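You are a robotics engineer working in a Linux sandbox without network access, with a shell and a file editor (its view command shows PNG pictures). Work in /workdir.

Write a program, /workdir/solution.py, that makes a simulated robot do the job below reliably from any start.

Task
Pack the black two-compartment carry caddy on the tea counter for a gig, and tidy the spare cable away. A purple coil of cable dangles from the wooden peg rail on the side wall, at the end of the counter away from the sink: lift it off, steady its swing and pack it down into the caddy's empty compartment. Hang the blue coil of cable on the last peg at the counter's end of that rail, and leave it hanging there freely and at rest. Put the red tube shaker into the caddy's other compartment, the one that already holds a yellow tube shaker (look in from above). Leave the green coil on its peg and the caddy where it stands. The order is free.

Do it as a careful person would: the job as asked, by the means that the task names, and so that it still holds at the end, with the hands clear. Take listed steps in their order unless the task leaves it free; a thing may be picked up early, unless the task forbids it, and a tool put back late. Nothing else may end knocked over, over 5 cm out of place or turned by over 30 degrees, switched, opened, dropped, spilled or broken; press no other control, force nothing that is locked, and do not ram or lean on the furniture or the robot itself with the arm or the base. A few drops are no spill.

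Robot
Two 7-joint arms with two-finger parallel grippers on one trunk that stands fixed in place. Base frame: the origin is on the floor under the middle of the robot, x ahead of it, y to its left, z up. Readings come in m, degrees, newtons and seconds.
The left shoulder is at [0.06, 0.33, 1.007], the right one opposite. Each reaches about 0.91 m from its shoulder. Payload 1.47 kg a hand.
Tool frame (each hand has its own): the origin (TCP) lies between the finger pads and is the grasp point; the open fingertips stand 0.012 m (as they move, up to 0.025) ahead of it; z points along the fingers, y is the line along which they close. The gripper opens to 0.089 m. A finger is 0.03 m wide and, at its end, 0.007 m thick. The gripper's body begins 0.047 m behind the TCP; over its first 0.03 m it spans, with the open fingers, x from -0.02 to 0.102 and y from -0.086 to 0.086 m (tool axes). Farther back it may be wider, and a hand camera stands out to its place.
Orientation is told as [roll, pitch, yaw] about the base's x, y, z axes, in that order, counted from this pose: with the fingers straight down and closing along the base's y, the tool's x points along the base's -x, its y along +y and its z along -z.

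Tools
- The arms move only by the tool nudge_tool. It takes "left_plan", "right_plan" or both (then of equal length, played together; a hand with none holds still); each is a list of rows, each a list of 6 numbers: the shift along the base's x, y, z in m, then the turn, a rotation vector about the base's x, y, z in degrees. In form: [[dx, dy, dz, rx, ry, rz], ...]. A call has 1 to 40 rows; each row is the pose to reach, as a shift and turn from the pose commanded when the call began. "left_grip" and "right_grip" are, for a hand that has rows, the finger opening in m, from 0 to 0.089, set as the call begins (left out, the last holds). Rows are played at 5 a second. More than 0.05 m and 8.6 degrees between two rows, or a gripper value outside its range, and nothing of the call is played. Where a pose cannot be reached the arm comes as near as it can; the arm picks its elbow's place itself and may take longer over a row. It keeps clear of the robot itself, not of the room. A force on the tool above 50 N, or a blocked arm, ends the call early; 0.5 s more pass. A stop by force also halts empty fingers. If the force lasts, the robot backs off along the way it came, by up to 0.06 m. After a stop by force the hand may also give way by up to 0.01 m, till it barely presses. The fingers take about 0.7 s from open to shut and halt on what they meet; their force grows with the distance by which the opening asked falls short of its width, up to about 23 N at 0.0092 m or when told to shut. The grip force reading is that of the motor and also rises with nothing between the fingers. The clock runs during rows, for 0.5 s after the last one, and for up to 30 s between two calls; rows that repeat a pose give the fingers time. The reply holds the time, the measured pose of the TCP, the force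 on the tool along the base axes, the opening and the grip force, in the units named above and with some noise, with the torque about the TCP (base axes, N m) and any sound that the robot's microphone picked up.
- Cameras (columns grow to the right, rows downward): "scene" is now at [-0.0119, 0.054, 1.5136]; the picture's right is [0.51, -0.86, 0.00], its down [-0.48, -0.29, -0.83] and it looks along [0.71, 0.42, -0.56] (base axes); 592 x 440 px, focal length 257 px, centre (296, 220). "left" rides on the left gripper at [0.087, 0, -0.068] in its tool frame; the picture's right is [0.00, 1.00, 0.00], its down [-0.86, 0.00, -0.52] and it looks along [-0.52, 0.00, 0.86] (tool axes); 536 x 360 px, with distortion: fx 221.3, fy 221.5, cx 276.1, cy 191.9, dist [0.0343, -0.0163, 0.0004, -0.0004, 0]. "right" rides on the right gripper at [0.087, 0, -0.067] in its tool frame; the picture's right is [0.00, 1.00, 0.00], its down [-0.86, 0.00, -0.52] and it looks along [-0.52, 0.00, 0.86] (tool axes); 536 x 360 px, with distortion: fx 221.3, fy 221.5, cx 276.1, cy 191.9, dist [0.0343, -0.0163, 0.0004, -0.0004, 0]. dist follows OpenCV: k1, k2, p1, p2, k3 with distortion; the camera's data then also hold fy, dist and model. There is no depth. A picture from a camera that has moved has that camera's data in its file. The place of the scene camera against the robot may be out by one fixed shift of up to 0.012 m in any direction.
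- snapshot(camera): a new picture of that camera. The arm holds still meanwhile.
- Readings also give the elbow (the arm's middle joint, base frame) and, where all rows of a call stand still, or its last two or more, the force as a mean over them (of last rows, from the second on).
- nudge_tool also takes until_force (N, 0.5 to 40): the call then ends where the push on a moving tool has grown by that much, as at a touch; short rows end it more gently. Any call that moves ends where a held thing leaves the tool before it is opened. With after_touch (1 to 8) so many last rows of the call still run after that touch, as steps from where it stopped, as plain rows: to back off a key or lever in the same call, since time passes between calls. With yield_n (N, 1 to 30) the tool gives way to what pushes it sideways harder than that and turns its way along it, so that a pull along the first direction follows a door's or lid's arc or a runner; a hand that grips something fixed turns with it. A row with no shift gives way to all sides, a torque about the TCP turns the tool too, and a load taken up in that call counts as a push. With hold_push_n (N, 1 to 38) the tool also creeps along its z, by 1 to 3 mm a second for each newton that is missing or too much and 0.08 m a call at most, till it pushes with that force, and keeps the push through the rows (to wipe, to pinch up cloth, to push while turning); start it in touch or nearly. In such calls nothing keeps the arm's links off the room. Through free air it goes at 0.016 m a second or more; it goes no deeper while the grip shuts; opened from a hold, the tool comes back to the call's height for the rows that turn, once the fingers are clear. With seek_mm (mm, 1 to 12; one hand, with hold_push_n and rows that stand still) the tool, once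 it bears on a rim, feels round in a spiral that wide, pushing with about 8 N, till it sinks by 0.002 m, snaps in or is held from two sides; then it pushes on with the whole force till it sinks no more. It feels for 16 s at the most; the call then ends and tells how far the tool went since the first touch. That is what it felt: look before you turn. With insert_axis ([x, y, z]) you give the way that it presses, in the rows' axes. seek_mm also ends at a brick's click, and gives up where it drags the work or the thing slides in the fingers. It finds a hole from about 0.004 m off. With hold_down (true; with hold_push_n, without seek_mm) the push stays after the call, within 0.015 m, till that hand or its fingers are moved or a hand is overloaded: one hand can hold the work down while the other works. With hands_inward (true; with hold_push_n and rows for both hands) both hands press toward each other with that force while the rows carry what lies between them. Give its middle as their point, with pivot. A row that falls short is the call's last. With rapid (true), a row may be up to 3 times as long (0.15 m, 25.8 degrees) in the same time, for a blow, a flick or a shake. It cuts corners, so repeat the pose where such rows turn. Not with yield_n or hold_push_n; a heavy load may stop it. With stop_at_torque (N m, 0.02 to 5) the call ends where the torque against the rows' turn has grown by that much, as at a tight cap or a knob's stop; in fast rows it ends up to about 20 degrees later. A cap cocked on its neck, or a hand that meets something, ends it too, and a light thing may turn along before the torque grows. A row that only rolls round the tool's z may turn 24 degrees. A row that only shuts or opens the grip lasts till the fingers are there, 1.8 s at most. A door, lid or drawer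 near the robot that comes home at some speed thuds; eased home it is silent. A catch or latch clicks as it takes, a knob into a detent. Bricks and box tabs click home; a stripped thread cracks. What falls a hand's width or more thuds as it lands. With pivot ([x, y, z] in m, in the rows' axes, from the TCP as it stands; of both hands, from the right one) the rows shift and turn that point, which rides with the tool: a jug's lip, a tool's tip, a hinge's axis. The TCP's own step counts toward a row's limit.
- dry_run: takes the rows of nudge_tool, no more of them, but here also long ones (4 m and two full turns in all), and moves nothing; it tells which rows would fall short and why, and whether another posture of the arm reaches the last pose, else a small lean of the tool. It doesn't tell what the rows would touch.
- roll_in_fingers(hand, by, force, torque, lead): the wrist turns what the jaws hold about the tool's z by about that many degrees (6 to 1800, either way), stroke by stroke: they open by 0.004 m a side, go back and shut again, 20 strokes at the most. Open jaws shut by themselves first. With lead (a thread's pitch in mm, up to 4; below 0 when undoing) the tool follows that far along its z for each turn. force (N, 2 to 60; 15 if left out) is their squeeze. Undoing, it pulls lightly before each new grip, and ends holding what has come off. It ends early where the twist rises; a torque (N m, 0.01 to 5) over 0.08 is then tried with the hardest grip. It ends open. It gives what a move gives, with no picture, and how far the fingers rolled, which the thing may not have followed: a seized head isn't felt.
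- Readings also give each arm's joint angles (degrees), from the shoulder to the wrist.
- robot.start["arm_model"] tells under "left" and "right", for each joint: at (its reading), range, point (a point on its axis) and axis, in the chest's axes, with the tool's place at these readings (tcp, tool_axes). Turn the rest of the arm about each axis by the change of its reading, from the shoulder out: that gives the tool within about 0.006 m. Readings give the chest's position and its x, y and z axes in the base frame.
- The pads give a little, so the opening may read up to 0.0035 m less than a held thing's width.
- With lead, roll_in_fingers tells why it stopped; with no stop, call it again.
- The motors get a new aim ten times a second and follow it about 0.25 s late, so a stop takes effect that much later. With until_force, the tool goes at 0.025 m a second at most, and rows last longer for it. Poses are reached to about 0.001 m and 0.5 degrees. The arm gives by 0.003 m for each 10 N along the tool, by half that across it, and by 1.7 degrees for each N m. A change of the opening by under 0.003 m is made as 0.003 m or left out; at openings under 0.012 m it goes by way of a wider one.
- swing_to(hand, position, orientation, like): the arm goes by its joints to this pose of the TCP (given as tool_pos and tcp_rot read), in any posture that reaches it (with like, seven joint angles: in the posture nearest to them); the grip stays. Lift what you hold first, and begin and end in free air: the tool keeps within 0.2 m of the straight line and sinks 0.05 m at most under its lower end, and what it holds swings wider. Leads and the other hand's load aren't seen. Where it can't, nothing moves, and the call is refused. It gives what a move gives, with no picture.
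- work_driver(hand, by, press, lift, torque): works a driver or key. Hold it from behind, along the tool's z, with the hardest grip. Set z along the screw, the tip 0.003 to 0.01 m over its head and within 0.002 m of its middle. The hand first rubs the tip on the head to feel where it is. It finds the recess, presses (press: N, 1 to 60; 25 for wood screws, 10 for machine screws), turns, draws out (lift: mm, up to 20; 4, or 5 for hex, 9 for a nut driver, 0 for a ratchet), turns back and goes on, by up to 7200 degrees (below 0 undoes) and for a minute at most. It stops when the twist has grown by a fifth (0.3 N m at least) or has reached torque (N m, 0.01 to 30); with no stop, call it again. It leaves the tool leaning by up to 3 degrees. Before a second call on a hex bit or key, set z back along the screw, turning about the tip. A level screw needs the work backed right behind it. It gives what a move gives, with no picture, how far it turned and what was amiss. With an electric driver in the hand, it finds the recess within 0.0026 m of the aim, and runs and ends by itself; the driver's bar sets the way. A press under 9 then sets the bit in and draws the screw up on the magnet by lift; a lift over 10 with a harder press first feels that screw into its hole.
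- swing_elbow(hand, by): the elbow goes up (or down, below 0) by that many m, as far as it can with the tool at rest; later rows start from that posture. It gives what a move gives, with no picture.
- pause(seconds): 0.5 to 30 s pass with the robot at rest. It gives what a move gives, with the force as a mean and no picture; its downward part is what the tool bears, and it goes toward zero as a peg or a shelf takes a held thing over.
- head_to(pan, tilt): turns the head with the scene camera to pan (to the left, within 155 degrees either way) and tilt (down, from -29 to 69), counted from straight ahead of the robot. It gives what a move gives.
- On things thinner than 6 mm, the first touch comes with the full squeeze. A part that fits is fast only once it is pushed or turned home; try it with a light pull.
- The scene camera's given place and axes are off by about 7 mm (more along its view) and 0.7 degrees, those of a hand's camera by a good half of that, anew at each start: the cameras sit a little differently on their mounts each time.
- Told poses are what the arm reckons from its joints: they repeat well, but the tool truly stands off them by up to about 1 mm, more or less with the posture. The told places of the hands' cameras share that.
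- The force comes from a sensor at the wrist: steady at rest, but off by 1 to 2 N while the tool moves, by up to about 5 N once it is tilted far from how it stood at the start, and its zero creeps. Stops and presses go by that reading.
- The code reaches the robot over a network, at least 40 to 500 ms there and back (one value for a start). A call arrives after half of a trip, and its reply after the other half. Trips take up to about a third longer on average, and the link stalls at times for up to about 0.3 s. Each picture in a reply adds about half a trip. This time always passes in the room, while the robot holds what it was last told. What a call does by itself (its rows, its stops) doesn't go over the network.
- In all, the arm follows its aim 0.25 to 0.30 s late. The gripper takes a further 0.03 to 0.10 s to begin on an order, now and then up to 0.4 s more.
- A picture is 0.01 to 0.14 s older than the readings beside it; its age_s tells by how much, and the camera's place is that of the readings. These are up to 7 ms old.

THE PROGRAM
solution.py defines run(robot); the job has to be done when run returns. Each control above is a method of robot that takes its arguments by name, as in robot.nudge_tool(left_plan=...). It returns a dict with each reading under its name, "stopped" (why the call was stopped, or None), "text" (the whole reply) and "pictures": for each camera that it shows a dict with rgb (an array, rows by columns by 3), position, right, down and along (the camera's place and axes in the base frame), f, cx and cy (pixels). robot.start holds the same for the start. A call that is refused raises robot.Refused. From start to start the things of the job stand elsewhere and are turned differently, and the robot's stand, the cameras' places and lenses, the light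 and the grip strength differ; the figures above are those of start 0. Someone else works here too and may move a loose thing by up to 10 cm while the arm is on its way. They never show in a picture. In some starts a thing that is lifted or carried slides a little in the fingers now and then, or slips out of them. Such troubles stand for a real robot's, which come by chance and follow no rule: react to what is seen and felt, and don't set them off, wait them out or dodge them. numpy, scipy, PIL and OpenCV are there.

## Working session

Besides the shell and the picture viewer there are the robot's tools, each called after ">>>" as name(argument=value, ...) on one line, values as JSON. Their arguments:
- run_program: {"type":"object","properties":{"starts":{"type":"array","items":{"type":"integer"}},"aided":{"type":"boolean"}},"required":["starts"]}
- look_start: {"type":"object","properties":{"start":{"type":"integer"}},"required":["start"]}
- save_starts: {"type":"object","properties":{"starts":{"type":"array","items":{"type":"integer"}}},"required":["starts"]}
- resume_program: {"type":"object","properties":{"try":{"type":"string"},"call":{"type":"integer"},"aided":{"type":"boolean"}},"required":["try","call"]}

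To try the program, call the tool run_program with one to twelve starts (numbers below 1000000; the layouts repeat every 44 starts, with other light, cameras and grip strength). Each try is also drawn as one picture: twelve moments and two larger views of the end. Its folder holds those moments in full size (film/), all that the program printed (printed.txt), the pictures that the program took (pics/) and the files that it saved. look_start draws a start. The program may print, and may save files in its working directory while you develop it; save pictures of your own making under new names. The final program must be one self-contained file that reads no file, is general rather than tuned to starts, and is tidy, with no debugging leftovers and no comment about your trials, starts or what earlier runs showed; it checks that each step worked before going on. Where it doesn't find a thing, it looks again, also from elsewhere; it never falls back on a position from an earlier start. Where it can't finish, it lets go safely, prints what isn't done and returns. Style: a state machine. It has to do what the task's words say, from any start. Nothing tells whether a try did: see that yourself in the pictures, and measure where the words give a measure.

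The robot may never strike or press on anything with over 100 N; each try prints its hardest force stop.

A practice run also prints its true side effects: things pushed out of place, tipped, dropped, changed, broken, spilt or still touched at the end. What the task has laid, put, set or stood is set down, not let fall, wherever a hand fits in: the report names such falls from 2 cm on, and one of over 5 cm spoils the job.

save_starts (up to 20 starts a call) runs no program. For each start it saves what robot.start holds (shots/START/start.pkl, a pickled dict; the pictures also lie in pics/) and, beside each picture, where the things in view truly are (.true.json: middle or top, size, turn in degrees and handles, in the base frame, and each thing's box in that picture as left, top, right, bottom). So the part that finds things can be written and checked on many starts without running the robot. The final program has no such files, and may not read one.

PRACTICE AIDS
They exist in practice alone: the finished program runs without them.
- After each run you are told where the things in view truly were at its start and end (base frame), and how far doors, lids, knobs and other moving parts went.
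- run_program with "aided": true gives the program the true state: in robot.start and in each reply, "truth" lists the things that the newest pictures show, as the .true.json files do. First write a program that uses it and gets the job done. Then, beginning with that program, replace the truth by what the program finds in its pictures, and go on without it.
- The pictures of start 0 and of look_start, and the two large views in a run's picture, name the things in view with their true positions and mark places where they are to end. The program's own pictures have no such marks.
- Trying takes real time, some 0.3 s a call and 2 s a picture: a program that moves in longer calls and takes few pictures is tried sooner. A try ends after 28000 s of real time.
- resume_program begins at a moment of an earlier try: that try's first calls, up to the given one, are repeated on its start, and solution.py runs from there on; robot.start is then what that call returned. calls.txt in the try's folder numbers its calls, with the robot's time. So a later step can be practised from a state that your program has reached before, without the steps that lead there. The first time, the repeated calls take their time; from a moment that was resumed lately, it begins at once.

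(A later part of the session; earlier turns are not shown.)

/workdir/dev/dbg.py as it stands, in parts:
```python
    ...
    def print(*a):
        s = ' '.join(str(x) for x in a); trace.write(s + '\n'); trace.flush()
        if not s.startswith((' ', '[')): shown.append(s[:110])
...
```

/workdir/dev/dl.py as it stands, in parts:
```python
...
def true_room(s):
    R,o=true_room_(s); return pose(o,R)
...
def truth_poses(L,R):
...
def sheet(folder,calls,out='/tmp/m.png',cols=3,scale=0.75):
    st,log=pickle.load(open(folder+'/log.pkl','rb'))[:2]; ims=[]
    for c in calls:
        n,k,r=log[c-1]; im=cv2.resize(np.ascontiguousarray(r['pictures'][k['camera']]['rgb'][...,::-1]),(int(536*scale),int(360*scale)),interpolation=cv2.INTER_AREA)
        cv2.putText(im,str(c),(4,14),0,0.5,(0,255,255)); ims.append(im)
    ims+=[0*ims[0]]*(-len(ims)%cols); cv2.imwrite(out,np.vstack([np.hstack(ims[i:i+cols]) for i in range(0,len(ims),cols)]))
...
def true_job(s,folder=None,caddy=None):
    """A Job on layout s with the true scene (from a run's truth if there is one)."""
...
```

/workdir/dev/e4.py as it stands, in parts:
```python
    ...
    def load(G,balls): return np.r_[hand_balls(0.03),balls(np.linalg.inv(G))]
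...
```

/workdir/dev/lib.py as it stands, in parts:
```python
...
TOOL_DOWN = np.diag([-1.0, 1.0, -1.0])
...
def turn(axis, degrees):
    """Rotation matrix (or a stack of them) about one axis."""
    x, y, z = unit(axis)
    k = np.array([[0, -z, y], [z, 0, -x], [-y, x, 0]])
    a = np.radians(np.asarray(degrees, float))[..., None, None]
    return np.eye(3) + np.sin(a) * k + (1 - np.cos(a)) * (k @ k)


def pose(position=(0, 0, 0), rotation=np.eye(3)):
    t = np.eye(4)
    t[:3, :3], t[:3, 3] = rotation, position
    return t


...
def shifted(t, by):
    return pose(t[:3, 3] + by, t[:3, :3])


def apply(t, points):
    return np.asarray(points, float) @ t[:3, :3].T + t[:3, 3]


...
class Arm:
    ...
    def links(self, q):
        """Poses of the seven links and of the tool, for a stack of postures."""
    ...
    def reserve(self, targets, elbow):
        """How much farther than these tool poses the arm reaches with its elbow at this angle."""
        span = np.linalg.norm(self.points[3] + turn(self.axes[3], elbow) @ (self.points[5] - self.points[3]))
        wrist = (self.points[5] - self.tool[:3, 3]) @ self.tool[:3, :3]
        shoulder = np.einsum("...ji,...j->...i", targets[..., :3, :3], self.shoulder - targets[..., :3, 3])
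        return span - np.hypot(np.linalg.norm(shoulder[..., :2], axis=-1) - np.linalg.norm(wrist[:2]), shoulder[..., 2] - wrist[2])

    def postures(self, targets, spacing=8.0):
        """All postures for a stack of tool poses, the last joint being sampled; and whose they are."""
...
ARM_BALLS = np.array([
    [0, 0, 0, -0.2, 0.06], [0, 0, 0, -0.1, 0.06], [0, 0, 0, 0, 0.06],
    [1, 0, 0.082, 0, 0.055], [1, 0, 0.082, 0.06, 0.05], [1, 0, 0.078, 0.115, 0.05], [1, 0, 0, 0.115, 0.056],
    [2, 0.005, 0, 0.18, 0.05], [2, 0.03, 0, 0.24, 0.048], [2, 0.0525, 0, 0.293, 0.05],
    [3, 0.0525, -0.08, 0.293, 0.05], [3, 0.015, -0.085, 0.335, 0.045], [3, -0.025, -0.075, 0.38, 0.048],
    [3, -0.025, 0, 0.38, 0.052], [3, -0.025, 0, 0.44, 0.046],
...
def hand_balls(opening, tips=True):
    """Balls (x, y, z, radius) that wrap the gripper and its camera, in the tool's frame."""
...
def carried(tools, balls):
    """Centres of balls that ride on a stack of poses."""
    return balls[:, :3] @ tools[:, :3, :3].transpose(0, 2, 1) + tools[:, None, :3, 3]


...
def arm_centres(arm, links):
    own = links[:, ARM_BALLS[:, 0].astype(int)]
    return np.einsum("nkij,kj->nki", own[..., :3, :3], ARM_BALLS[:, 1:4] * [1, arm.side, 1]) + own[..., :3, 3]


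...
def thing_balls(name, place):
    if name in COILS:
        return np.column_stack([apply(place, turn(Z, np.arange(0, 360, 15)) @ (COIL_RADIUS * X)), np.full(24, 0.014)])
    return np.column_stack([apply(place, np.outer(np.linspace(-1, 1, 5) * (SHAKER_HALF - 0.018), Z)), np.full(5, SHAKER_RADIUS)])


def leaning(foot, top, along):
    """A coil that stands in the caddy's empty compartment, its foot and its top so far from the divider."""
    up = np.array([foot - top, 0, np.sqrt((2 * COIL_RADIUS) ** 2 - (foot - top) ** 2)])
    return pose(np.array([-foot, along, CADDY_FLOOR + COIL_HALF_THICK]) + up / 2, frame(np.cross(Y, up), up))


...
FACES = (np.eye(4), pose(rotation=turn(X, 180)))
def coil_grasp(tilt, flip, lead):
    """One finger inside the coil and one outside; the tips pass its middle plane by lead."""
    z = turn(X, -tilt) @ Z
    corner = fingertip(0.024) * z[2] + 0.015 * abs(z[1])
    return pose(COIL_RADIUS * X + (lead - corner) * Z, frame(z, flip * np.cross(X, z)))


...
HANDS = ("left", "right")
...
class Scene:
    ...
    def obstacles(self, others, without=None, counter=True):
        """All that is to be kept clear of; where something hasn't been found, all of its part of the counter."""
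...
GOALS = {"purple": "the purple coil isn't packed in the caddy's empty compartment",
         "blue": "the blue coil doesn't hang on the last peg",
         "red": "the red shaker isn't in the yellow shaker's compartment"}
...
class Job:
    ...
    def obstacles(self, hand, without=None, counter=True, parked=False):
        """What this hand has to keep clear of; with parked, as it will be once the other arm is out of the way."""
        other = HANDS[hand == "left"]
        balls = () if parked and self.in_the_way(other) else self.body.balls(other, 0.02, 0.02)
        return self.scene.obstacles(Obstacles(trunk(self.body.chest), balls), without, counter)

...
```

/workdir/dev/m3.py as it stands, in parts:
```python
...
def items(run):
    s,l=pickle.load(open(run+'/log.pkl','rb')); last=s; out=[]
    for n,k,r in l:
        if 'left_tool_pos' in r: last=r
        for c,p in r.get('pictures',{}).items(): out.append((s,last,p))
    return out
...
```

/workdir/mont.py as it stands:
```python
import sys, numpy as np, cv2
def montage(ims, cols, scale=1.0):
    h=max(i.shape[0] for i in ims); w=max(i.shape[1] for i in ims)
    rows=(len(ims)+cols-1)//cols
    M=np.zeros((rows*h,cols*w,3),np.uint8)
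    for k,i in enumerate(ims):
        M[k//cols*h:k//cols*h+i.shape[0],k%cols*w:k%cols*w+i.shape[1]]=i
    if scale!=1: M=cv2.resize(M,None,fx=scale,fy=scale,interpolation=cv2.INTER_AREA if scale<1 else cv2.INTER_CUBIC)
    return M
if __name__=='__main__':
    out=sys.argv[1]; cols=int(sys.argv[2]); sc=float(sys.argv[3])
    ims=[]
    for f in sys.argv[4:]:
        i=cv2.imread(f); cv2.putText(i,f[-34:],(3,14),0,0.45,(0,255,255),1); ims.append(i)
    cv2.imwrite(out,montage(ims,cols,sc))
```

```bash
cd /workdir/dev; cat > f3.py <<'E'
from dl import *
s=int(sys.argv[1]); J=true_job(s); rng=np.random.default_rng(0); n=60000
for h in HANDS:
    arm=J.body.arms[h]; ob=J.obstacles(h,'purple',True,True); hb=hand_balls(0.04)
    P=np.c_[rng.uniform(0.02,0.095,n),rng.uniform(0.018,0.15,n),rng.uniform(-0.065,0.065,n),rng.uniform(0,360,n),rng.choice([-60,-45,-30,-15,0,15,30,45,60],n),rng.choice([1,-1],n),rng.choice([0,1],n),rng.choice([0,0.015],n)]
    P=P[np.abs(P[:,0]-P[:,1])<0.125]
    coils=np.array([shifted(J.scene.caddy@leaning(*p[:3]),p[7]*Z) for p in P]); b=thing_balls('purple',np.eye(4))
    ok=ob.gap(carried(coils,b),b[:,3])>-0.0035; P,coils=P[ok],coils[ok]
    G={(t,f):coil_grasp(t,f,0.014) for t in range(-60,61,15) for f in(1,-1)}
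    tools=np.array([c@FACES[int(p[6])]@pose(rotation=turn(Z,p[3]))@G[p[4],p[5]] for c,p in zip(coils,P)])
    gap=ob.gap(carried(tools,hb),hb[:,3]); ok=(gap>-0.003)&(arm.reserve(tools,33)>0); P,tools,gap=P[ok],tools[ok],gap[ok]
    q,own=arm.postures(tools,6.0)
    if not len(q): continue
    ag=ob.gap(arm_centres(arm,arm.links(q))[:,3:],ARM_BALLS[3:,4]); m=np.minimum(gap[own],ag)
    for t in (15,30,45,60):
      for up in (0,0.015):
        c=np.flatnonzero((np.abs(P[own,4])==t)&(P[own,7]==up))
        if len(c):
            i=c[np.argmax(m[c])]; print(h,len(set(own[c])),'hand %.3f arm %.3f'%(gap[own[i]],ag[i]),P[own[i]],apply(np.linalg.inv(J.scene.caddy),tools[own[i],:3,3]),J.scene.caddy[:3,:3].T@tools[own[i],:3,2])
E
python3 f3.py 5
```

```text
left 10 hand 0.005 arm 0.045 [  0.033   0.144  -0.049 321.646 -15.     -1.      1.      0.015] [-0.122 -0.102  0.156] [-0.636 -0.203 -0.744]
left 1 hand -0.002 arm 0.028 [ 0.034  0.135 -0.054 18.519 30.     1.     1.     0.   ] [-0.121 -0.027  0.159] [-0.607  0.474 -0.638]
left 15 hand 0.018 arm 0.045 [ 0.055  0.148 -0.026 26.116 30.     1.     1.     0.015] [-0.131  0.011  0.175] [-0.608  0.449 -0.655]
left 8 hand 0.006 arm 0.032 [ 0.049  0.133 -0.051 13.514 45.     1.     1.     0.   ] [-0.12  -0.031  0.169] [-0.534  0.688 -0.492]
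left 38 hand 0.025 arm 0.048 [ 0.066  0.141 -0.044 27.165 45.     1.     1.     0.015] [-0.125 -0.005  0.182] [-0.494  0.629 -0.6  ]
left 23 hand 0.017 arm 0.037 [ 0.048  0.119 -0.014 28.232 60.     1.     1.     0.   ] [-0.104  0.027  0.167] [-0.287  0.763 -0.579]
left 60 hand 0.027 arm 0.031 [ 0.074  0.134 -0.003 13.332 60.     1.     1.     0.015] [-0.123  0.016  0.193] [-0.4    0.843 -0.361]
right 13 hand 0.003 arm 0.044 [ 0.036  0.146 -0.06  38.923 15.     1.     1.     0.015] [-0.124 -0.006  0.155] [-0.634  0.201 -0.747]
right 6 hand 0.000 arm 0.042 [ 0.027  0.132 -0.046 50.985 30.     1.     1.     0.   ] [-0.102  0.021  0.135] [-0.448  0.315 -0.837]
right 50 hand 0.016 arm 0.051 [  0.044   0.141   0.025 327.641 -30.     -1.      1.      0.015] [-0.121 -0.021  0.169] [-0.564 -0.422 -0.71 ]
right 31 hand 0.012 arm 0.029 [ 0.071  0.136  0.012 34.648 45.     1.     1.     0.   ] [-0.118  0.061  0.165] [-0.5    0.582 -0.641]
right 81 hand 0.023 arm 0.048 [  0.077   0.139   0.032 327.018 -45.     -1.      1.      0.015] [-0.122 -0.015  0.182] [-0.519 -0.593 -0.616]
right 55 hand 0.023 arm 0.024 [  0.022   0.114  -0.061 318.326 -60.     -1.      1.      0.   ] [-0.093 -0.118  0.148] [-0.115 -0.647 -0.754]
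right 119 hand 0.034 arm 0.049 [  0.078   0.135   0.028 338.698 -60.     -1.      1.      0.015] [-0.123 -0.003  0.19 ] [-0.369 -0.807 -0.462]
```

```bash
cd /workdir/dev; sed -n '/plan red/,$p' ../runs/014_start55/trace.txt | cut -c1-100| head -40 | tr '\n' ';'; echo; sed -n '/plan blue/,/plan red/p' ../runs/014_start52/trace.txt | cut -c1-100 | tr '\n' ';'; echo; sed -n '/plan blue/,$p' ../runs/014_start51/trace.txt | cut -c1-60 | tr '\n' ';'
python3 - <<'E'
from dl import *
f='../runs/014_start55'; st,log,states=pickle.load(open(f+'/log.pkl','rb'))
a=[s[1] for s in states if s[2]=='red'][0]
c=[i+1 for i,(n,k,r) in enumerate(log) if n=='snapshot' and i>a and k['camera']!='scene'][:9]
sheet(f,c)
E
```

```text
   plan red left 2.03;[approach t=250 call 62];   approach [-17. -11.   0.];   approach [ 0. -1.  0.];[take t=300 call 68];   there 0.7 0.96;   width 0.048;[steady t=318 call 74];   in hand [ 2. -0.  0.] [0. 0. 0.];[carry t=320 call 76];   in hand: not seen;[lower t=353 call 80];   lower False -0.0002 0.028 [-0.6  0.4 -0.5];[release t=362 call 83];   rest [0. 0. 0.] False;[choose t=374 call 89];[plan t=374 call 89];   plan red left 2.57;[approach t=374 call 89];   approach [0. 0. 0.];[take t=409 call 92];   there -0.98 0.01;take (red): the thing isn't seen between the fingers;[recover t=426 call 98];[choose t=429 call 101];[plan t=429 call 101];   plan red left 2.57;[approach t=429 call 101];   approach [0. 0. 0.];[take t=464 call 104];   there -0.98 0.01;take (red): the thing isn't seen between the fingers;[recover t=479 call 110];[choose t=482 call 113];[inspect t=482 call 113];[choose t=501 call 118];[finish t=501 call 118];done;
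   plan blue left 0.0;[approach t=154 call 36];   approach [-8. -7.  0.];   approach [-0.  0.  0.];[take t=225 call 44];   there 0.54 0.67;   width 0.0227;[steady t=243 call 50];   in hand [-0. -1.  2.] [ 1. -1.  0.];[carry t=245 call 52];carry (blue): the left arm has no free way there;[recover t=282 call 54];[steady t=282 call 54];   in hand [ 0. -0.  0.] [ 1. -0.  0.];[carry t=294 call 56];carry (blue): the left arm has no free way there;[recover t=327 call 58];[steady t=327 call 58];   in hand [ 0. -1.  1.] [ 1. -1. -0.];[carry t=340 call 60];   in hand [-0. -1.  0.] [ 1. -0. -0.];[lower t=349 call 63];   lower True 0.0021 0 [-0.7 -0.5 -2.4];[release t=355 call 65];   rest [-4. -3. -2.] False;   rest [-0.  0.  0.] False;[choose t=367 call 71];[plan t=367 call 71];   plan blue left 0.0;[approach t=367 call 71];   approach [-1.  0.  0.];[take t=375 call 74];   there 0.56 0.67;   width 0.0227;[steady t=393 call 80];   in hand [ 0. -1.  4.] [-0. -4.  0.];[carry t=395 call 82];   in hand [ 0. -1.  3.] [-1. -2. -0.];[lower t=417 call 86];   lower True -0.0038 0 [-0.8 -0.1  1.9];[release t=426 call 88];   rest [ 6.  3. -4.] True;   rest [0. 0. 0.] True;[choose t=438 call 94];[plan t=438 call 94];   plan red left 3.36;
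   plan blue right 0.0;[approach t=154 call 35];   approach [-4. -1.  0.];[take t=175 call 39];   there 0.45 0.68;   width 0.0276;[steady t=191 call 45];   in hand [-1.  6. -1.] [ 1. -4.  0.];[carry t=193 call 47];   in hand [-2. -4. 11.] [ -5. -10.  -0.];   in hand [-3. -0.  2.] [-1. -0. -0.];[lower t=240 call 59];   lower True 0.0155 0 [ 0.5 -0.1 -1.4];   lower True 0.0153 0 [ 0.2 -0.5 -1.4];[release t=250 call 62];release (blue): stopped in row 6 (right hand): the force on ;[recover t=254 call 64];[choose t=256 call 67];[plan t=256 call 67];   plan red right 0.41;[approach t=256 call 67];   approach [ 0. -2.  0.];[take t=293 call 72];   there 0.86 0.98;   width 0.0476;[steady t=309 call 78];   in hand [ 5. -0. -8.] [0. 4. 0.];[carry t=310 call 80];carry (red): stopped in row 14 (right hand): the held thing ;[recover t=321 call 81];[choose t=324 call 84];[plan t=324 call 84];   plan red right 0.22;[approach t=324 call 84];   approach: moved [46. -7.  0.];[choose t=347 call 88];[plan t=347 call 88];   plan red right 1.58;[approach t=347 call 88];   approach [4. 1. 0.];[take t=380 call 92];   there 0.88 0.92;   width 0.0472;take (red): stopped in row 5 (right hand): the held thing le;[recover t=397 call 98];[choose t=399 call 101];[plan t=399 call 101];   plan red right 1.49;[approach t=399 call 101];   approach [-4. -3.  0.];   approach [0. 0. 0.];[take t=430 call 106];   there 0.88 0.92;   width 0.0472;[steady t=445 call 112];   in hand [ 4.  0. -0.] [ 0.  3. -0.];[carry t=446 call 114];   in hand [ 7. -0. -4.] [-0.  6. -0.];[lower t=462 call 117];   lower True 0.0025 -0.0 [-0.4 -0.8  0.1];[release t=471 call 120];   rest [0. 0. 0.] True;[choose t=482 call 126];[inspect t=482 call 126];[choose t=495 call 132];[finish t=495 call 132];done;
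```

View /tmp/m.png

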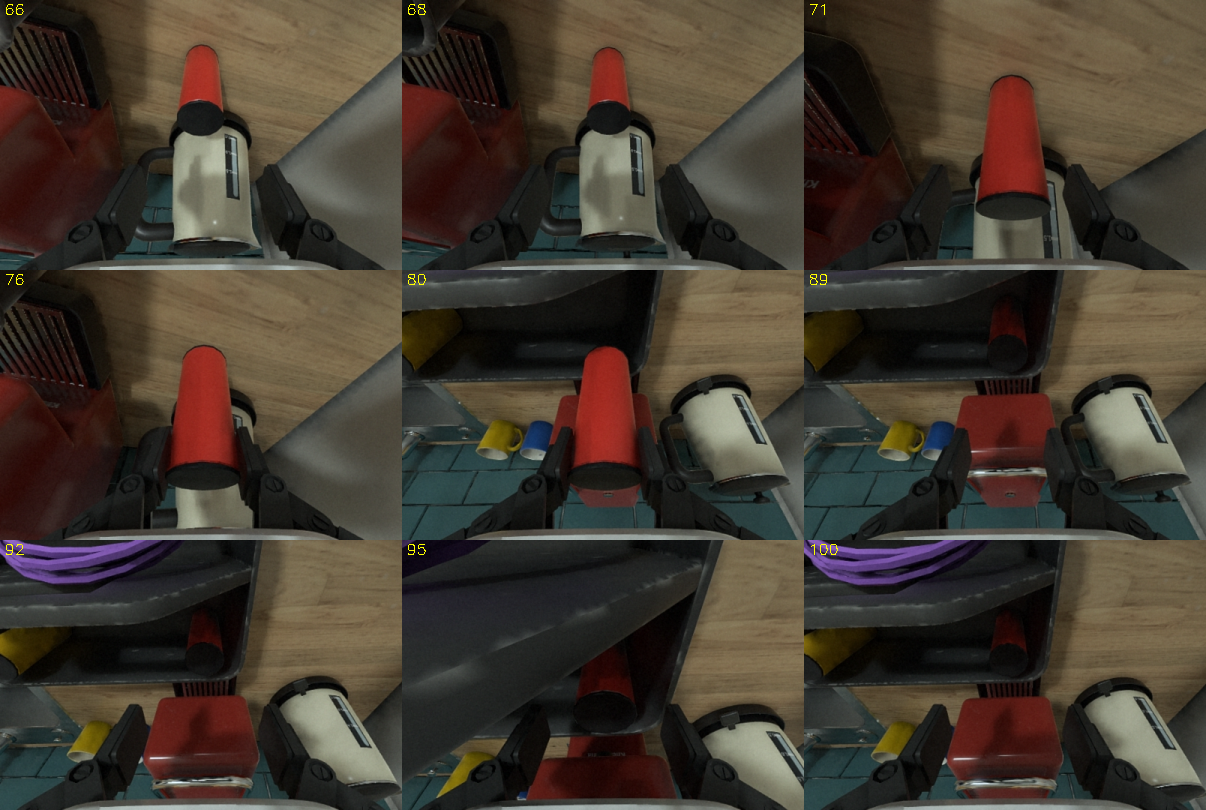

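```bash
cd /workdir/dev; cat > r10.py <<'E'
from dl import *
import glob
for f in sorted(sum([glob.glob('../runs/'+a+'*') for a in sys.argv[1:]],[])):
    try: st,log,states=pickle.load(open(f+'/log.pkl','rb'))
    except: continue
    s=int(f.split('start')[1])%44; R=true_room(s); first={}
    took={n:min([x[1] for x in states if x[0]=='take' and x[2]==n]+[999])+2 for n in GOALS}
    for i,r in enumerate([st]+[r for n,k,r in log]):
        for k,v in truth_poses(r.get('truth',[]),R).items():
            if i>took.get(k,999) or k=='purple': continue
            if k in first and np.linalg.norm(first[k][:3,3]-v[:3,3])>0.006: print(f[8:],k,'call',i,[x[0] for x in states if x[1]<i][-1],first[k][:3,3],v[:3,3])
            first[k]=v
E
python3 r10.py 011 012 013 014
```

```text
011_start0 caddy call 28 lower [0.583 0.091 0.91 ] [0.59  0.092 0.91 ]
012_start0 yellow call 66 take [ 0.668 -0.043  0.974] [0.738 0.42  0.99 ]
012_start0 yellow call 67 take [0.738 0.42  0.99 ] [0.73  0.422 1.04 ]
012_start0 yellow call 70 carry [0.73  0.422 1.04 ] [0.673 0.45  1.113]
012_start0 yellow call 71 carry [0.673 0.45  1.113] [0.54  0.42  1.032]
012_start0 yellow call 73 lower [0.54  0.42  1.032] [0.54  0.419 0.987]
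012_start0 yellow call 74 lower [0.54  0.419 0.987] [0.541 0.419 0.972]
012_start0 yellow call 88 take [0.541 0.419 0.972] [0.538 0.421 0.99 ]
012_start0 yellow call 89 take [0.538 0.421 0.99 ] [0.544 0.416 1.04 ]
012_start0 yellow call 94 lower [0.545 0.415 1.04 ] [0.545 0.414 0.994]
012_start0 yellow call 108 take [0.546 0.414 0.99 ] [0.551 0.408 1.04 ]
012_start0 yellow call 111 carry [0.551 0.408 1.04 ] [0.545 0.414 1.041]
012_start0 yellow call 113 lower [0.545 0.414 1.04 ] [0.545 0.414 0.995]
012_start0 yellow call 120 inspect [0.545 0.414 0.995] [ 0.668 -0.043  0.974]
012_start1 yellow call 94 take [ 0.51  -0.576  0.974] [ 0.916 -0.3    0.989]
012_start1 yellow call 95 take [ 0.916 -0.3    0.989] [ 0.891 -0.287  1.041]
012_start1 yellow call 98 carry [ 0.891 -0.286  1.041] [ 0.665 -0.366  1.457]
012_start1 yellow call 99 carry [ 0.665 -0.366  1.457] [ 0.594 -0.589  1.207]
012_start1 yellow call 100 carry [ 0.594 -0.589  1.207] [ 0.505 -0.681  0.934]
013_start0 yellow call 68 take [ 0.668 -0.043  0.974] [0.737 0.418 0.989]
013_start0 yellow call 69 take [0.737 0.418 0.989] [0.729 0.413 1.04 ]
013_start0 yellow call 72 carry [0.729 0.413 1.04 ] [0.648 0.425 1.039]
013_start0 yellow call 74 lower [0.648 0.425 1.04 ] [0.648 0.425 0.994]
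013_start0 yellow call 88 take [0.649 0.426 0.99 ] [0.648 0.426 1.039]
013_start0 yellow call 91 carry [0.648 0.426 1.039] [0.668 0.303 1.108]
013_start0 yellow call 92 carry [0.668 0.303 1.108] [0.661 0.132 1.116]
013_start0 yellow call 94 carry [0.661 0.133 1.116] [0.648 0.138 1.108]
013_start0 yellow call 96 lower [0.648 0.138 1.108] [0.647 0.137 1.047]
013_start0 yellow call 97 lower [0.647 0.137 1.047] [0.646 0.137 0.991]
013_start0 yellow call 98 lower [0.646 0.137 0.991] [0.646 0.137 0.976]
013_start0 yellow call 100 release [0.646 0.137 0.976] [0.638 0.142 0.974]
013_start1 yellow call 66 take [ 0.51  -0.576  0.974] [ 0.896 -0.289  0.989]
013_start1 yellow call 67 take [ 0.896 -0.289  0.989] [ 0.876 -0.284  1.039]
013_start1 yellow call 70 carry [ 0.876 -0.283  1.039] [ 0.727 -0.329  1.131]
013_start1 yellow call 71 carry [ 0.727 -0.329  1.131] [ 0.573 -0.479  1.106]
013_start1 yellow call 73 lower [ 0.573 -0.478  1.106] [ 0.573 -0.478  1.056]
013_start1 yellow call 74 lower [ 0.573 -0.478  1.056] [ 0.573 -0.478  1.008]
013_start1 yellow call 75 lower [ 0.573 -0.478  1.008] [ 0.573 -0.478  0.977]
013_start10 yellow call 70 take [ 0.768 -0.097  0.974] [0.845 0.356 0.989]
013_start10 yellow call 71 take [0.845 0.356 0.989] [0.832 0.36  1.04 ]
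013_start10 yellow call 74 carry [0.832 0.36  1.04 ] [0.726 0.347 1.043]
013_start10 yellow call 75 carry [0.726 0.347 1.043] [0.673 0.338 1.049]
013_start10 yellow call 76 carry [0.673 0.338 1.049] [0.644 0.316 1.039]
013_start10 yellow call 78 lower [0.644 0.315 1.039] [0.644 0.315 0.994]
013_start10 yellow call 79 lower [0.644 0.315 0.994] [ 0.768 -0.097  0.974]
013_start10 yellow call 91 take [ 0.768 -0.097  0.974] [0.644 0.312 0.989]
013_start10 yellow call 92 take [0.644 0.312 0.989] [0.634 0.314 1.039]
013_start10 yellow call 95 carry [0.634 0.314 1.039] [0.697 0.351 1.074]
013_start10 yellow call 96 carry [0.697 0.351 1.074] [0.66  0.308 1.13 ]
013_start10 yellow call 99 carry [0.66  0.308 1.131] [0.651 0.311 1.084]
013_start10 yellow call 100 carry [0.651 0.311 1.084] [0.645 0.315 1.04 ]
013_start10 yellow call 102 lower [0.645 0.315 1.04 ] [0.646 0.314 0.994]
013_start10 yellow call 103 lower [0.646 0.314 0.994] [ 0.768 -0.097  0.974]
013_start10 yellow call 115 take [ 0.768 -0.097  0.974] [0.645 0.311 0.989]
013_start10 yellow call 116 take [0.645 0.311 0.989] [0.635 0.315 1.04 ]
013_start10 yellow call 119 carry [0.635 0.314 1.039] [0.709 0.276 1.138]
013_start10 yellow call 120 carry [0.709 0.276 1.138] [0.739 0.273 1.142]
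013_start10 yellow call 121 carry [0.739 0.273 1.142] [0.76  0.168 1.115]
013_start10 yellow call 123 lower [0.76  0.168 1.115] [0.76  0.169 1.081]
013_start10 yellow call 124 lower [0.76  0.169 1.081] [0.759 0.169 1.031]
013_start10 yellow call 125 lower [0.759 0.169 1.031] [0.76  0.169 1.002]
013_start10 yellow call 126 release [0.76  0.169 1.002] [0.759 0.169 0.974]
013_start2 yellow call 78 take [ 0.668 -0.165  0.974] [0.725 0.323 0.99 ]
013_start2 yellow call 79 take [0.725 0.323 0.99 ] [0.72  0.326 1.039]
013_start2 yellow call 82 carry [0.72  0.326 1.039] [0.642 0.166 1.123]
013_start2 yellow call 83 carry [0.642 0.166 1.123] [0.658 0.012 1.116]
013_start2 yellow call 85 lower [0.659 0.012 1.116] [0.66  0.015 1.053]
013_start2 yellow call 86 lower [0.66  0.015 1.053] [0.659 0.012 1.004]
013_start2 yellow call 87 lower [0.659 0.012 1.004] [0.659 0.012 0.974]
013_start3 yellow call 73 take [ 0.441 -0.644  0.974] [ 0.769 -0.413  0.99 ]
013_start3 yellow call 85 take [ 0.769 -0.413  0.99 ] [ 0.775 -0.394  0.99 ]
013_start3 yellow call 86 take [ 0.775 -0.394  0.99 ] [ 0.765 -0.375  1.04 ]
013_start3 yellow call 89 carry [ 0.765 -0.375  1.04 ] [ 0.655 -0.4    1.255]
013_start3 yellow call 90 carry [ 0.655 -0.4    1.255] [ 0.561 -0.497  1.246]
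013_start3 yellow call 91 carry [ 0.561 -0.497  1.246] [ 0.498 -0.54   1.112]
013_start3 yellow call 95 lower [ 0.498 -0.54   1.111] [ 0.499 -0.539  1.051]
013_start3 yellow call 96 lower [ 0.499 -0.539  1.051] [ 0.498 -0.539  1.001]
013_start3 yellow call 97 lower [ 0.498 -0.539  1.001] [ 0.497 -0.539  0.977]
013_start3 yellow call 98 release [ 0.497 -0.539  0.977] [ 0.49  -0.524  0.974]
013_start40 yellow call 73 take [ 0.805 -0.124  0.974] [0.891 0.263 0.971]
013_start40 yellow call 74 take [0.891 0.263 0.971] [0.868 0.275 1.023]
013_start40 yellow call 77 carry [0.868 0.276 1.023] [0.811 0.284 1.028]
013_start40 yellow call 78 carry [0.811 0.284 1.028] [0.733 0.309 1.026]
013_start40 yellow call 79 carry [0.733 0.309 1.026] [0.651 0.336 1.023]
013_start40 yellow call 81 lower [0.651 0.336 1.023] [0.651 0.335 0.977]
013_start40 yellow call 91 approach [0.651 0.335 0.977] [ 0.805 -0.124  0.974]
013_start40 yellow call 100 take [ 0.805 -0.124  0.974] [0.649 0.337 0.989]
013_start40 yellow call 101 take [0.649 0.337 0.989] [0.635 0.33  1.04 ]
013_start40 yellow call 104 carry [0.635 0.33  1.04 ] [0.837 0.302 0.936]
013_start40 yellow call 116 take [0.836 0.303 0.934] [0.835 0.305 0.947]
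013_start40 yellow call 117 take [0.835 0.305 0.947] [0.829 0.301 1.001]
013_start40 yellow call 120 carry [0.829 0.301 1.001] [0.827 0.238 0.934]
014_start50 yellow call 68 take [ 0.668 -0.198  0.974] [0.747 0.398 0.99 ]
014_start50 yellow call 69 take [0.747 0.398 0.99 ] [0.737 0.398 1.041]
014_start50 yellow call 72 carry [0.737 0.398 1.04 ] [0.696 0.434 1.113]
014_start50 yellow call 73 carry [0.696 0.434 1.113] [0.656 0.068 1.116]
014_start50 yellow call 75 lower [0.655 0.068 1.116] [0.654 0.069 1.054]
014_start50 yellow call 76 lower [0.654 0.069 1.054] [0.654 0.069 1.004]
014_start50 yellow call 77 lower [0.654 0.069 1.004] [0.654 0.069 0.974]
014_start51 yellow call 77 take [ 0.363 -0.652  0.974] [ 0.81  -0.312  0.988]
014_start51 yellow call 78 take [ 0.81  -0.312  0.988] [ 0.797 -0.306  1.04 ]
014_start51 yellow call 81 carry [ 0.797 -0.306  1.04 ] [ 0.789 -0.231  0.934]
014_start51 yellow call 97 take [ 0.792 -0.231  0.934] [ 0.793 -0.228  0.941]
014_start51 yellow call 98 take [ 0.793 -0.228  0.941] [ 0.794 -0.229  0.934]
014_start51 yellow call 111 take [ 0.797 -0.229  0.934] [ 0.796 -0.226  0.943]
014_start51 yellow call 112 take [ 0.796 -0.226  0.943] [ 0.787 -0.238  0.997]
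014_start51 yellow call 115 carry [ 0.787 -0.238  0.997] [ 0.544 -0.386  1.196]
014_start51 yellow call 116 carry [ 0.544 -0.386  1.196] [ 0.436 -0.531  1.114]
014_start51 yellow call 118 lower [ 0.436 -0.531  1.114] [ 0.434 -0.532  1.053]
014_start51 yellow call 119 lower [ 0.434 -0.532  1.053] [ 0.436 -0.53   1.002]
014_start51 yellow call 120 lower [ 0.436 -0.53   1.002] [ 0.436 -0.531  0.975]
014_start52 yellow call 107 take [ 0.718 -0.075  0.974] [0.808 0.419 0.99 ]
014_start52 yellow call 108 take [0.808 0.419 0.99 ] [0.798 0.408 1.04 ]
014_start52 yellow call 111 carry [0.798 0.408 1.04 ] [0.727 0.401 1.032]
014_start52 yellow call 112 carry [0.727 0.401 1.032] [0.649 0.415 1.04 ]
014_start52 yellow call 114 lower [0.649 0.415 1.04 ] [0.649 0.415 0.995]
014_start52 yellow call 132 take [0.649 0.415 0.995] [0.64  0.412 0.99 ]
014_start52 yellow call 133 take [0.64  0.412 0.99 ] [0.641 0.408 1.04 ]
014_start52 yellow call 136 carry [0.641 0.408 1.04 ] [0.683 0.292 1.133]
014_start52 yellow call 137 carry [0.683 0.292 1.133] [0.711 0.091 1.116]
014_start52 yellow call 139 lower [0.711 0.091 1.117] [0.711 0.091 1.055]
014_start52 yellow call 140 lower [0.711 0.091 1.055] [0.713 0.091 1.003]
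014_start52 yellow call 141 lower [0.713 0.091 1.003] [0.712 0.09  0.974]
014_start55 yellow call 73 take [ 0.668 -0.16   0.974] [0.734 0.289 0.99 ]
014_start55 yellow call 74 take [0.734 0.289 0.99 ] [0.726 0.287 1.04 ]
014_start55 yellow call 77 carry [0.726 0.287 1.04 ] [0.677 0.342 1.073]
014_start55 yellow call 78 carry [0.677 0.342 1.073] [0.686 0.23  1.155]
014_start55 yellow call 79 carry [0.686 0.23  1.155] [0.671 0.102 1.116]
014_start55 yellow call 81 lower [0.671 0.102 1.116] [0.671 0.101 1.082]
014_start55 yellow call 82 lower [0.671 0.101 1.082] [0.671 0.102 1.033]
014_start55 yellow call 83 lower [0.671 0.102 1.033] [0.671 0.102 1.002]
014_start55 yellow call 84 release [0.671 0.102 1.002] [0.671 0.101 0.974]
014_start57 yellow call 74 take [ 0.444 -0.62   0.974] [ 0.807 -0.369  0.988]
014_start57 yellow call 75 take [ 0.807 -0.369  0.988] [ 0.793 -0.354  1.04 ]
014_start57 yellow call 78 carry [ 0.793 -0.354  1.04 ] [ 0.614 -0.393  1.17 ]
014_start57 yellow call 79 carry [ 0.614 -0.393  1.17 ] [ 0.52  -0.504  1.115]
014_start57 yellow call 81 carry [ 0.52  -0.504  1.114] [ 0.517 -0.494  1.11 ]
014_start57 yellow call 83 lower [ 0.517 -0.494  1.11 ] [ 0.516 -0.495  1.05 ]
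014_start57 yellow call 84 lower [ 0.516 -0.495  1.05 ] [ 0.516 -0.495  0.999]
014_start57 yellow call 85 lower [ 0.516 -0.495  0.999] [ 0.516 -0.495  0.976]
014_start57 yellow call 86 release [ 0.516 -0.495  0.976] [ 0.51  -0.482  0.974]
014_start61 yellow call 77 take [ 0.535 -0.157  0.974] [0.638 0.16  0.976]
014_start61 yellow call 78 take [0.638 0.16  0.976] [0.624 0.156 1.026]
014_start61 yellow call 81 carry [0.624 0.156 1.026] [ 0.746 -0.035  1.302]
014_start61 yellow call 82 carry [ 0.746 -0.035  1.302] [ 0.697 -0.133  1.108]
014_start61 yellow call 84 lower [ 0.698 -0.133  1.108] [ 0.697 -0.133  1.045]
014_start61 yellow call 85 lower [ 0.697 -0.133  1.045] [ 0.695 -0.132  0.99 ]
014_start61 yellow call 86 lower [ 0.695 -0.132  0.99 ] [ 0.695 -0.132  0.975]
014_start75 yellow call 77 take [-0.126 -0.668  0.974] [ 0.344 -0.758  0.99 ]
014_start75 yellow call 78 take [ 0.344 -0.758  0.99 ] [ 0.339 -0.756  1.041]
014_start75 yellow call 81 carry [ 0.339 -0.756  1.04 ] [ 0.178 -0.652  1.139]
014_start75 yellow call 82 carry [ 0.178 -0.652  1.139] [ 0.027 -0.647  1.107]
014_start75 yellow call 84 lower [ 0.027 -0.647  1.107] [ 0.026 -0.648  1.046]
014_start75 yellow call 85 lower [ 0.026 -0.648  1.046] [ 0.026 -0.647  0.995]
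014_start75 yellow call 86 lower [ 0.026 -0.647  0.995] [ 0.026 -0.647  0.975]
014_start79 yellow call 80 take [ 0.667 -0.132  0.974] [0.56  0.233 0.99 ]
014_start79 yellow call 81 take [0.56  0.233 0.99 ] [0.56  0.234 1.04 ]
014_start79 yellow call 84 carry [0.56  0.234 1.04 ] [0.605 0.287 1.105]
014_start79 yellow call 85 carry [0.605 0.287 1.105] [0.652 0.07  1.113]
014_start79 yellow call 87 lower [0.652 0.07  1.113] [0.651 0.069 1.053]
014_start79 yellow call 88 lower [0.651 0.069 1.053] [0.651 0.069 1.003]
014_start79 yellow call 89 lower [0.651 0.069 1.003] [0.651 0.07  0.974]
```

```bash
cd /workdir/dev; python3 - <<'E'
from dl import *
f='../runs/014_start51'; st,log,states=pickle.load(open(f+'/log.pkl','rb')); R=np.linalg.inv(true_room(7))
for i in range(46,68):
    n,k,r=log[i]; h='right'
    if n=='snapshot':
        print(i+1,'snap',[(apply(R,t['centre']).tolist(),t['tilt'],t['yaw']) and (np.round(apply(R,t['centre']),3).tolist(),t['tilt'],t['yaw']) for t in r['truth'] if t['name']=='coiled cable' and t['centre'][2]>1.1 and apply(R,t['centre'])[0]>-0.3]); continue
    rot=R[:3,:3]@Rotation.from_euler('xyz',r[h+'_tcp_rot'],degrees=True).as_matrix()@TOOL_DOWN
    print(i+1,n[:5],apply(R,r[h+'_tool_pos']),rot[:,2].round(2),r[h+'_opening'],(R[:3,:3]@r[h+'_ft_force']).round(1),(r['stopped'] or '')[:22])
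sheet(f,[i+1 for i in range(46,68) if log[i][0]=='snapshot'],scale=0.7)
E
```

```text
47 snap []
48 nudge [ 0.189 -0.156  1.193] [-0.01  0.82 -0.57] 0.0276 [ 0.4 -0.  -2.3] 
49 nudge [ 0.163 -0.158  1.281] [ 0.    0.94 -0.34] 0.0272 [ 0.4  0.1 -2.2] 
50 nudge [ 0.126 -0.134  1.319] [ 0.01  0.98 -0.18] 0.0272 [ 0.4  0.1 -2. ] 
51 nudge [ 0.104 -0.12   1.341] [ 0.    1.   -0.08] 0.0272 [ 0.4 -0.  -2.2] 
52 nudge [ 0.119 -0.128  1.332] [ 0.11  0.99 -0.05] 0.0272 [ 0.2  0.1 -2.1] 
53 nudge [ 0.088 -0.108  1.355] [ 0.  1. -0.] 0.026 [ 0.4 -0.2 -1.9] 
54 nudge [ 0.086 -0.109  1.377] [0. 1. 0.] 0.026 [ 0.6 -0.1 -2.4] 
55 snap [([0.009, -0.09, 1.349], 91, -47.0)]
56 nudge [ 0.088 -0.108  1.363] [-0.06  1.    0.08] 0.0252 [ 0.8 -0.4 -1.9] 
57 swing [ 0.088 -0.108  1.363] [-0.06  1.    0.08] 0.0252 [ 0.4 -0.6 -2.3] 
58 nudge [ 0.094 -0.11   1.353] [-0.09  0.98  0.18] 0.0252 [ 0.4  0.3 -2.3] 
59 snap [([0.012, -0.098, 1.347], 100, -39.0)]
60 nudge [0.095 0.01  1.328] [-0.09  0.98  0.18] 0.0227 [ 0.2 -0.4 -2.3] 
61 nudge [0.095 0.009 1.314] [-0.09  0.98  0.18] 0.0227 [ 0.4  0.3 -1.4] stopped in row 6 (righ
62 nudge [0.095 0.01  1.313] [-0.09  0.98  0.18] 0.0227 [ 0.5 -0.2 -1.4] stopped in row 3 (righ
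63 nudge [0.094 0.01  1.313] [-0.09  0.98  0.18] 0.0439 [ 0.2 -0.1  0.4] 
64 nudge [ 0.096 -0.029  1.307] [-0.09  0.98  0.18] 0.0439 [ 0.3 -0.1  0.3] stopped in row 6 (righ
65 pause [ 0.095 -0.03   1.308] [-0.09  0.98  0.18] 0.0439 [ 0.3 -0.1  0.1] 
66 snap [([0.006, 0.006, 1.304], 90, -58.0)]
67 snap [([0.006, 0.006, 1.304], 90, -58.0)]
68 nudge [ 0.095 -0.03   1.308] [-0.09  0.98  0.18] 0.082 [ 0.4 -0.1  0.5] 
```

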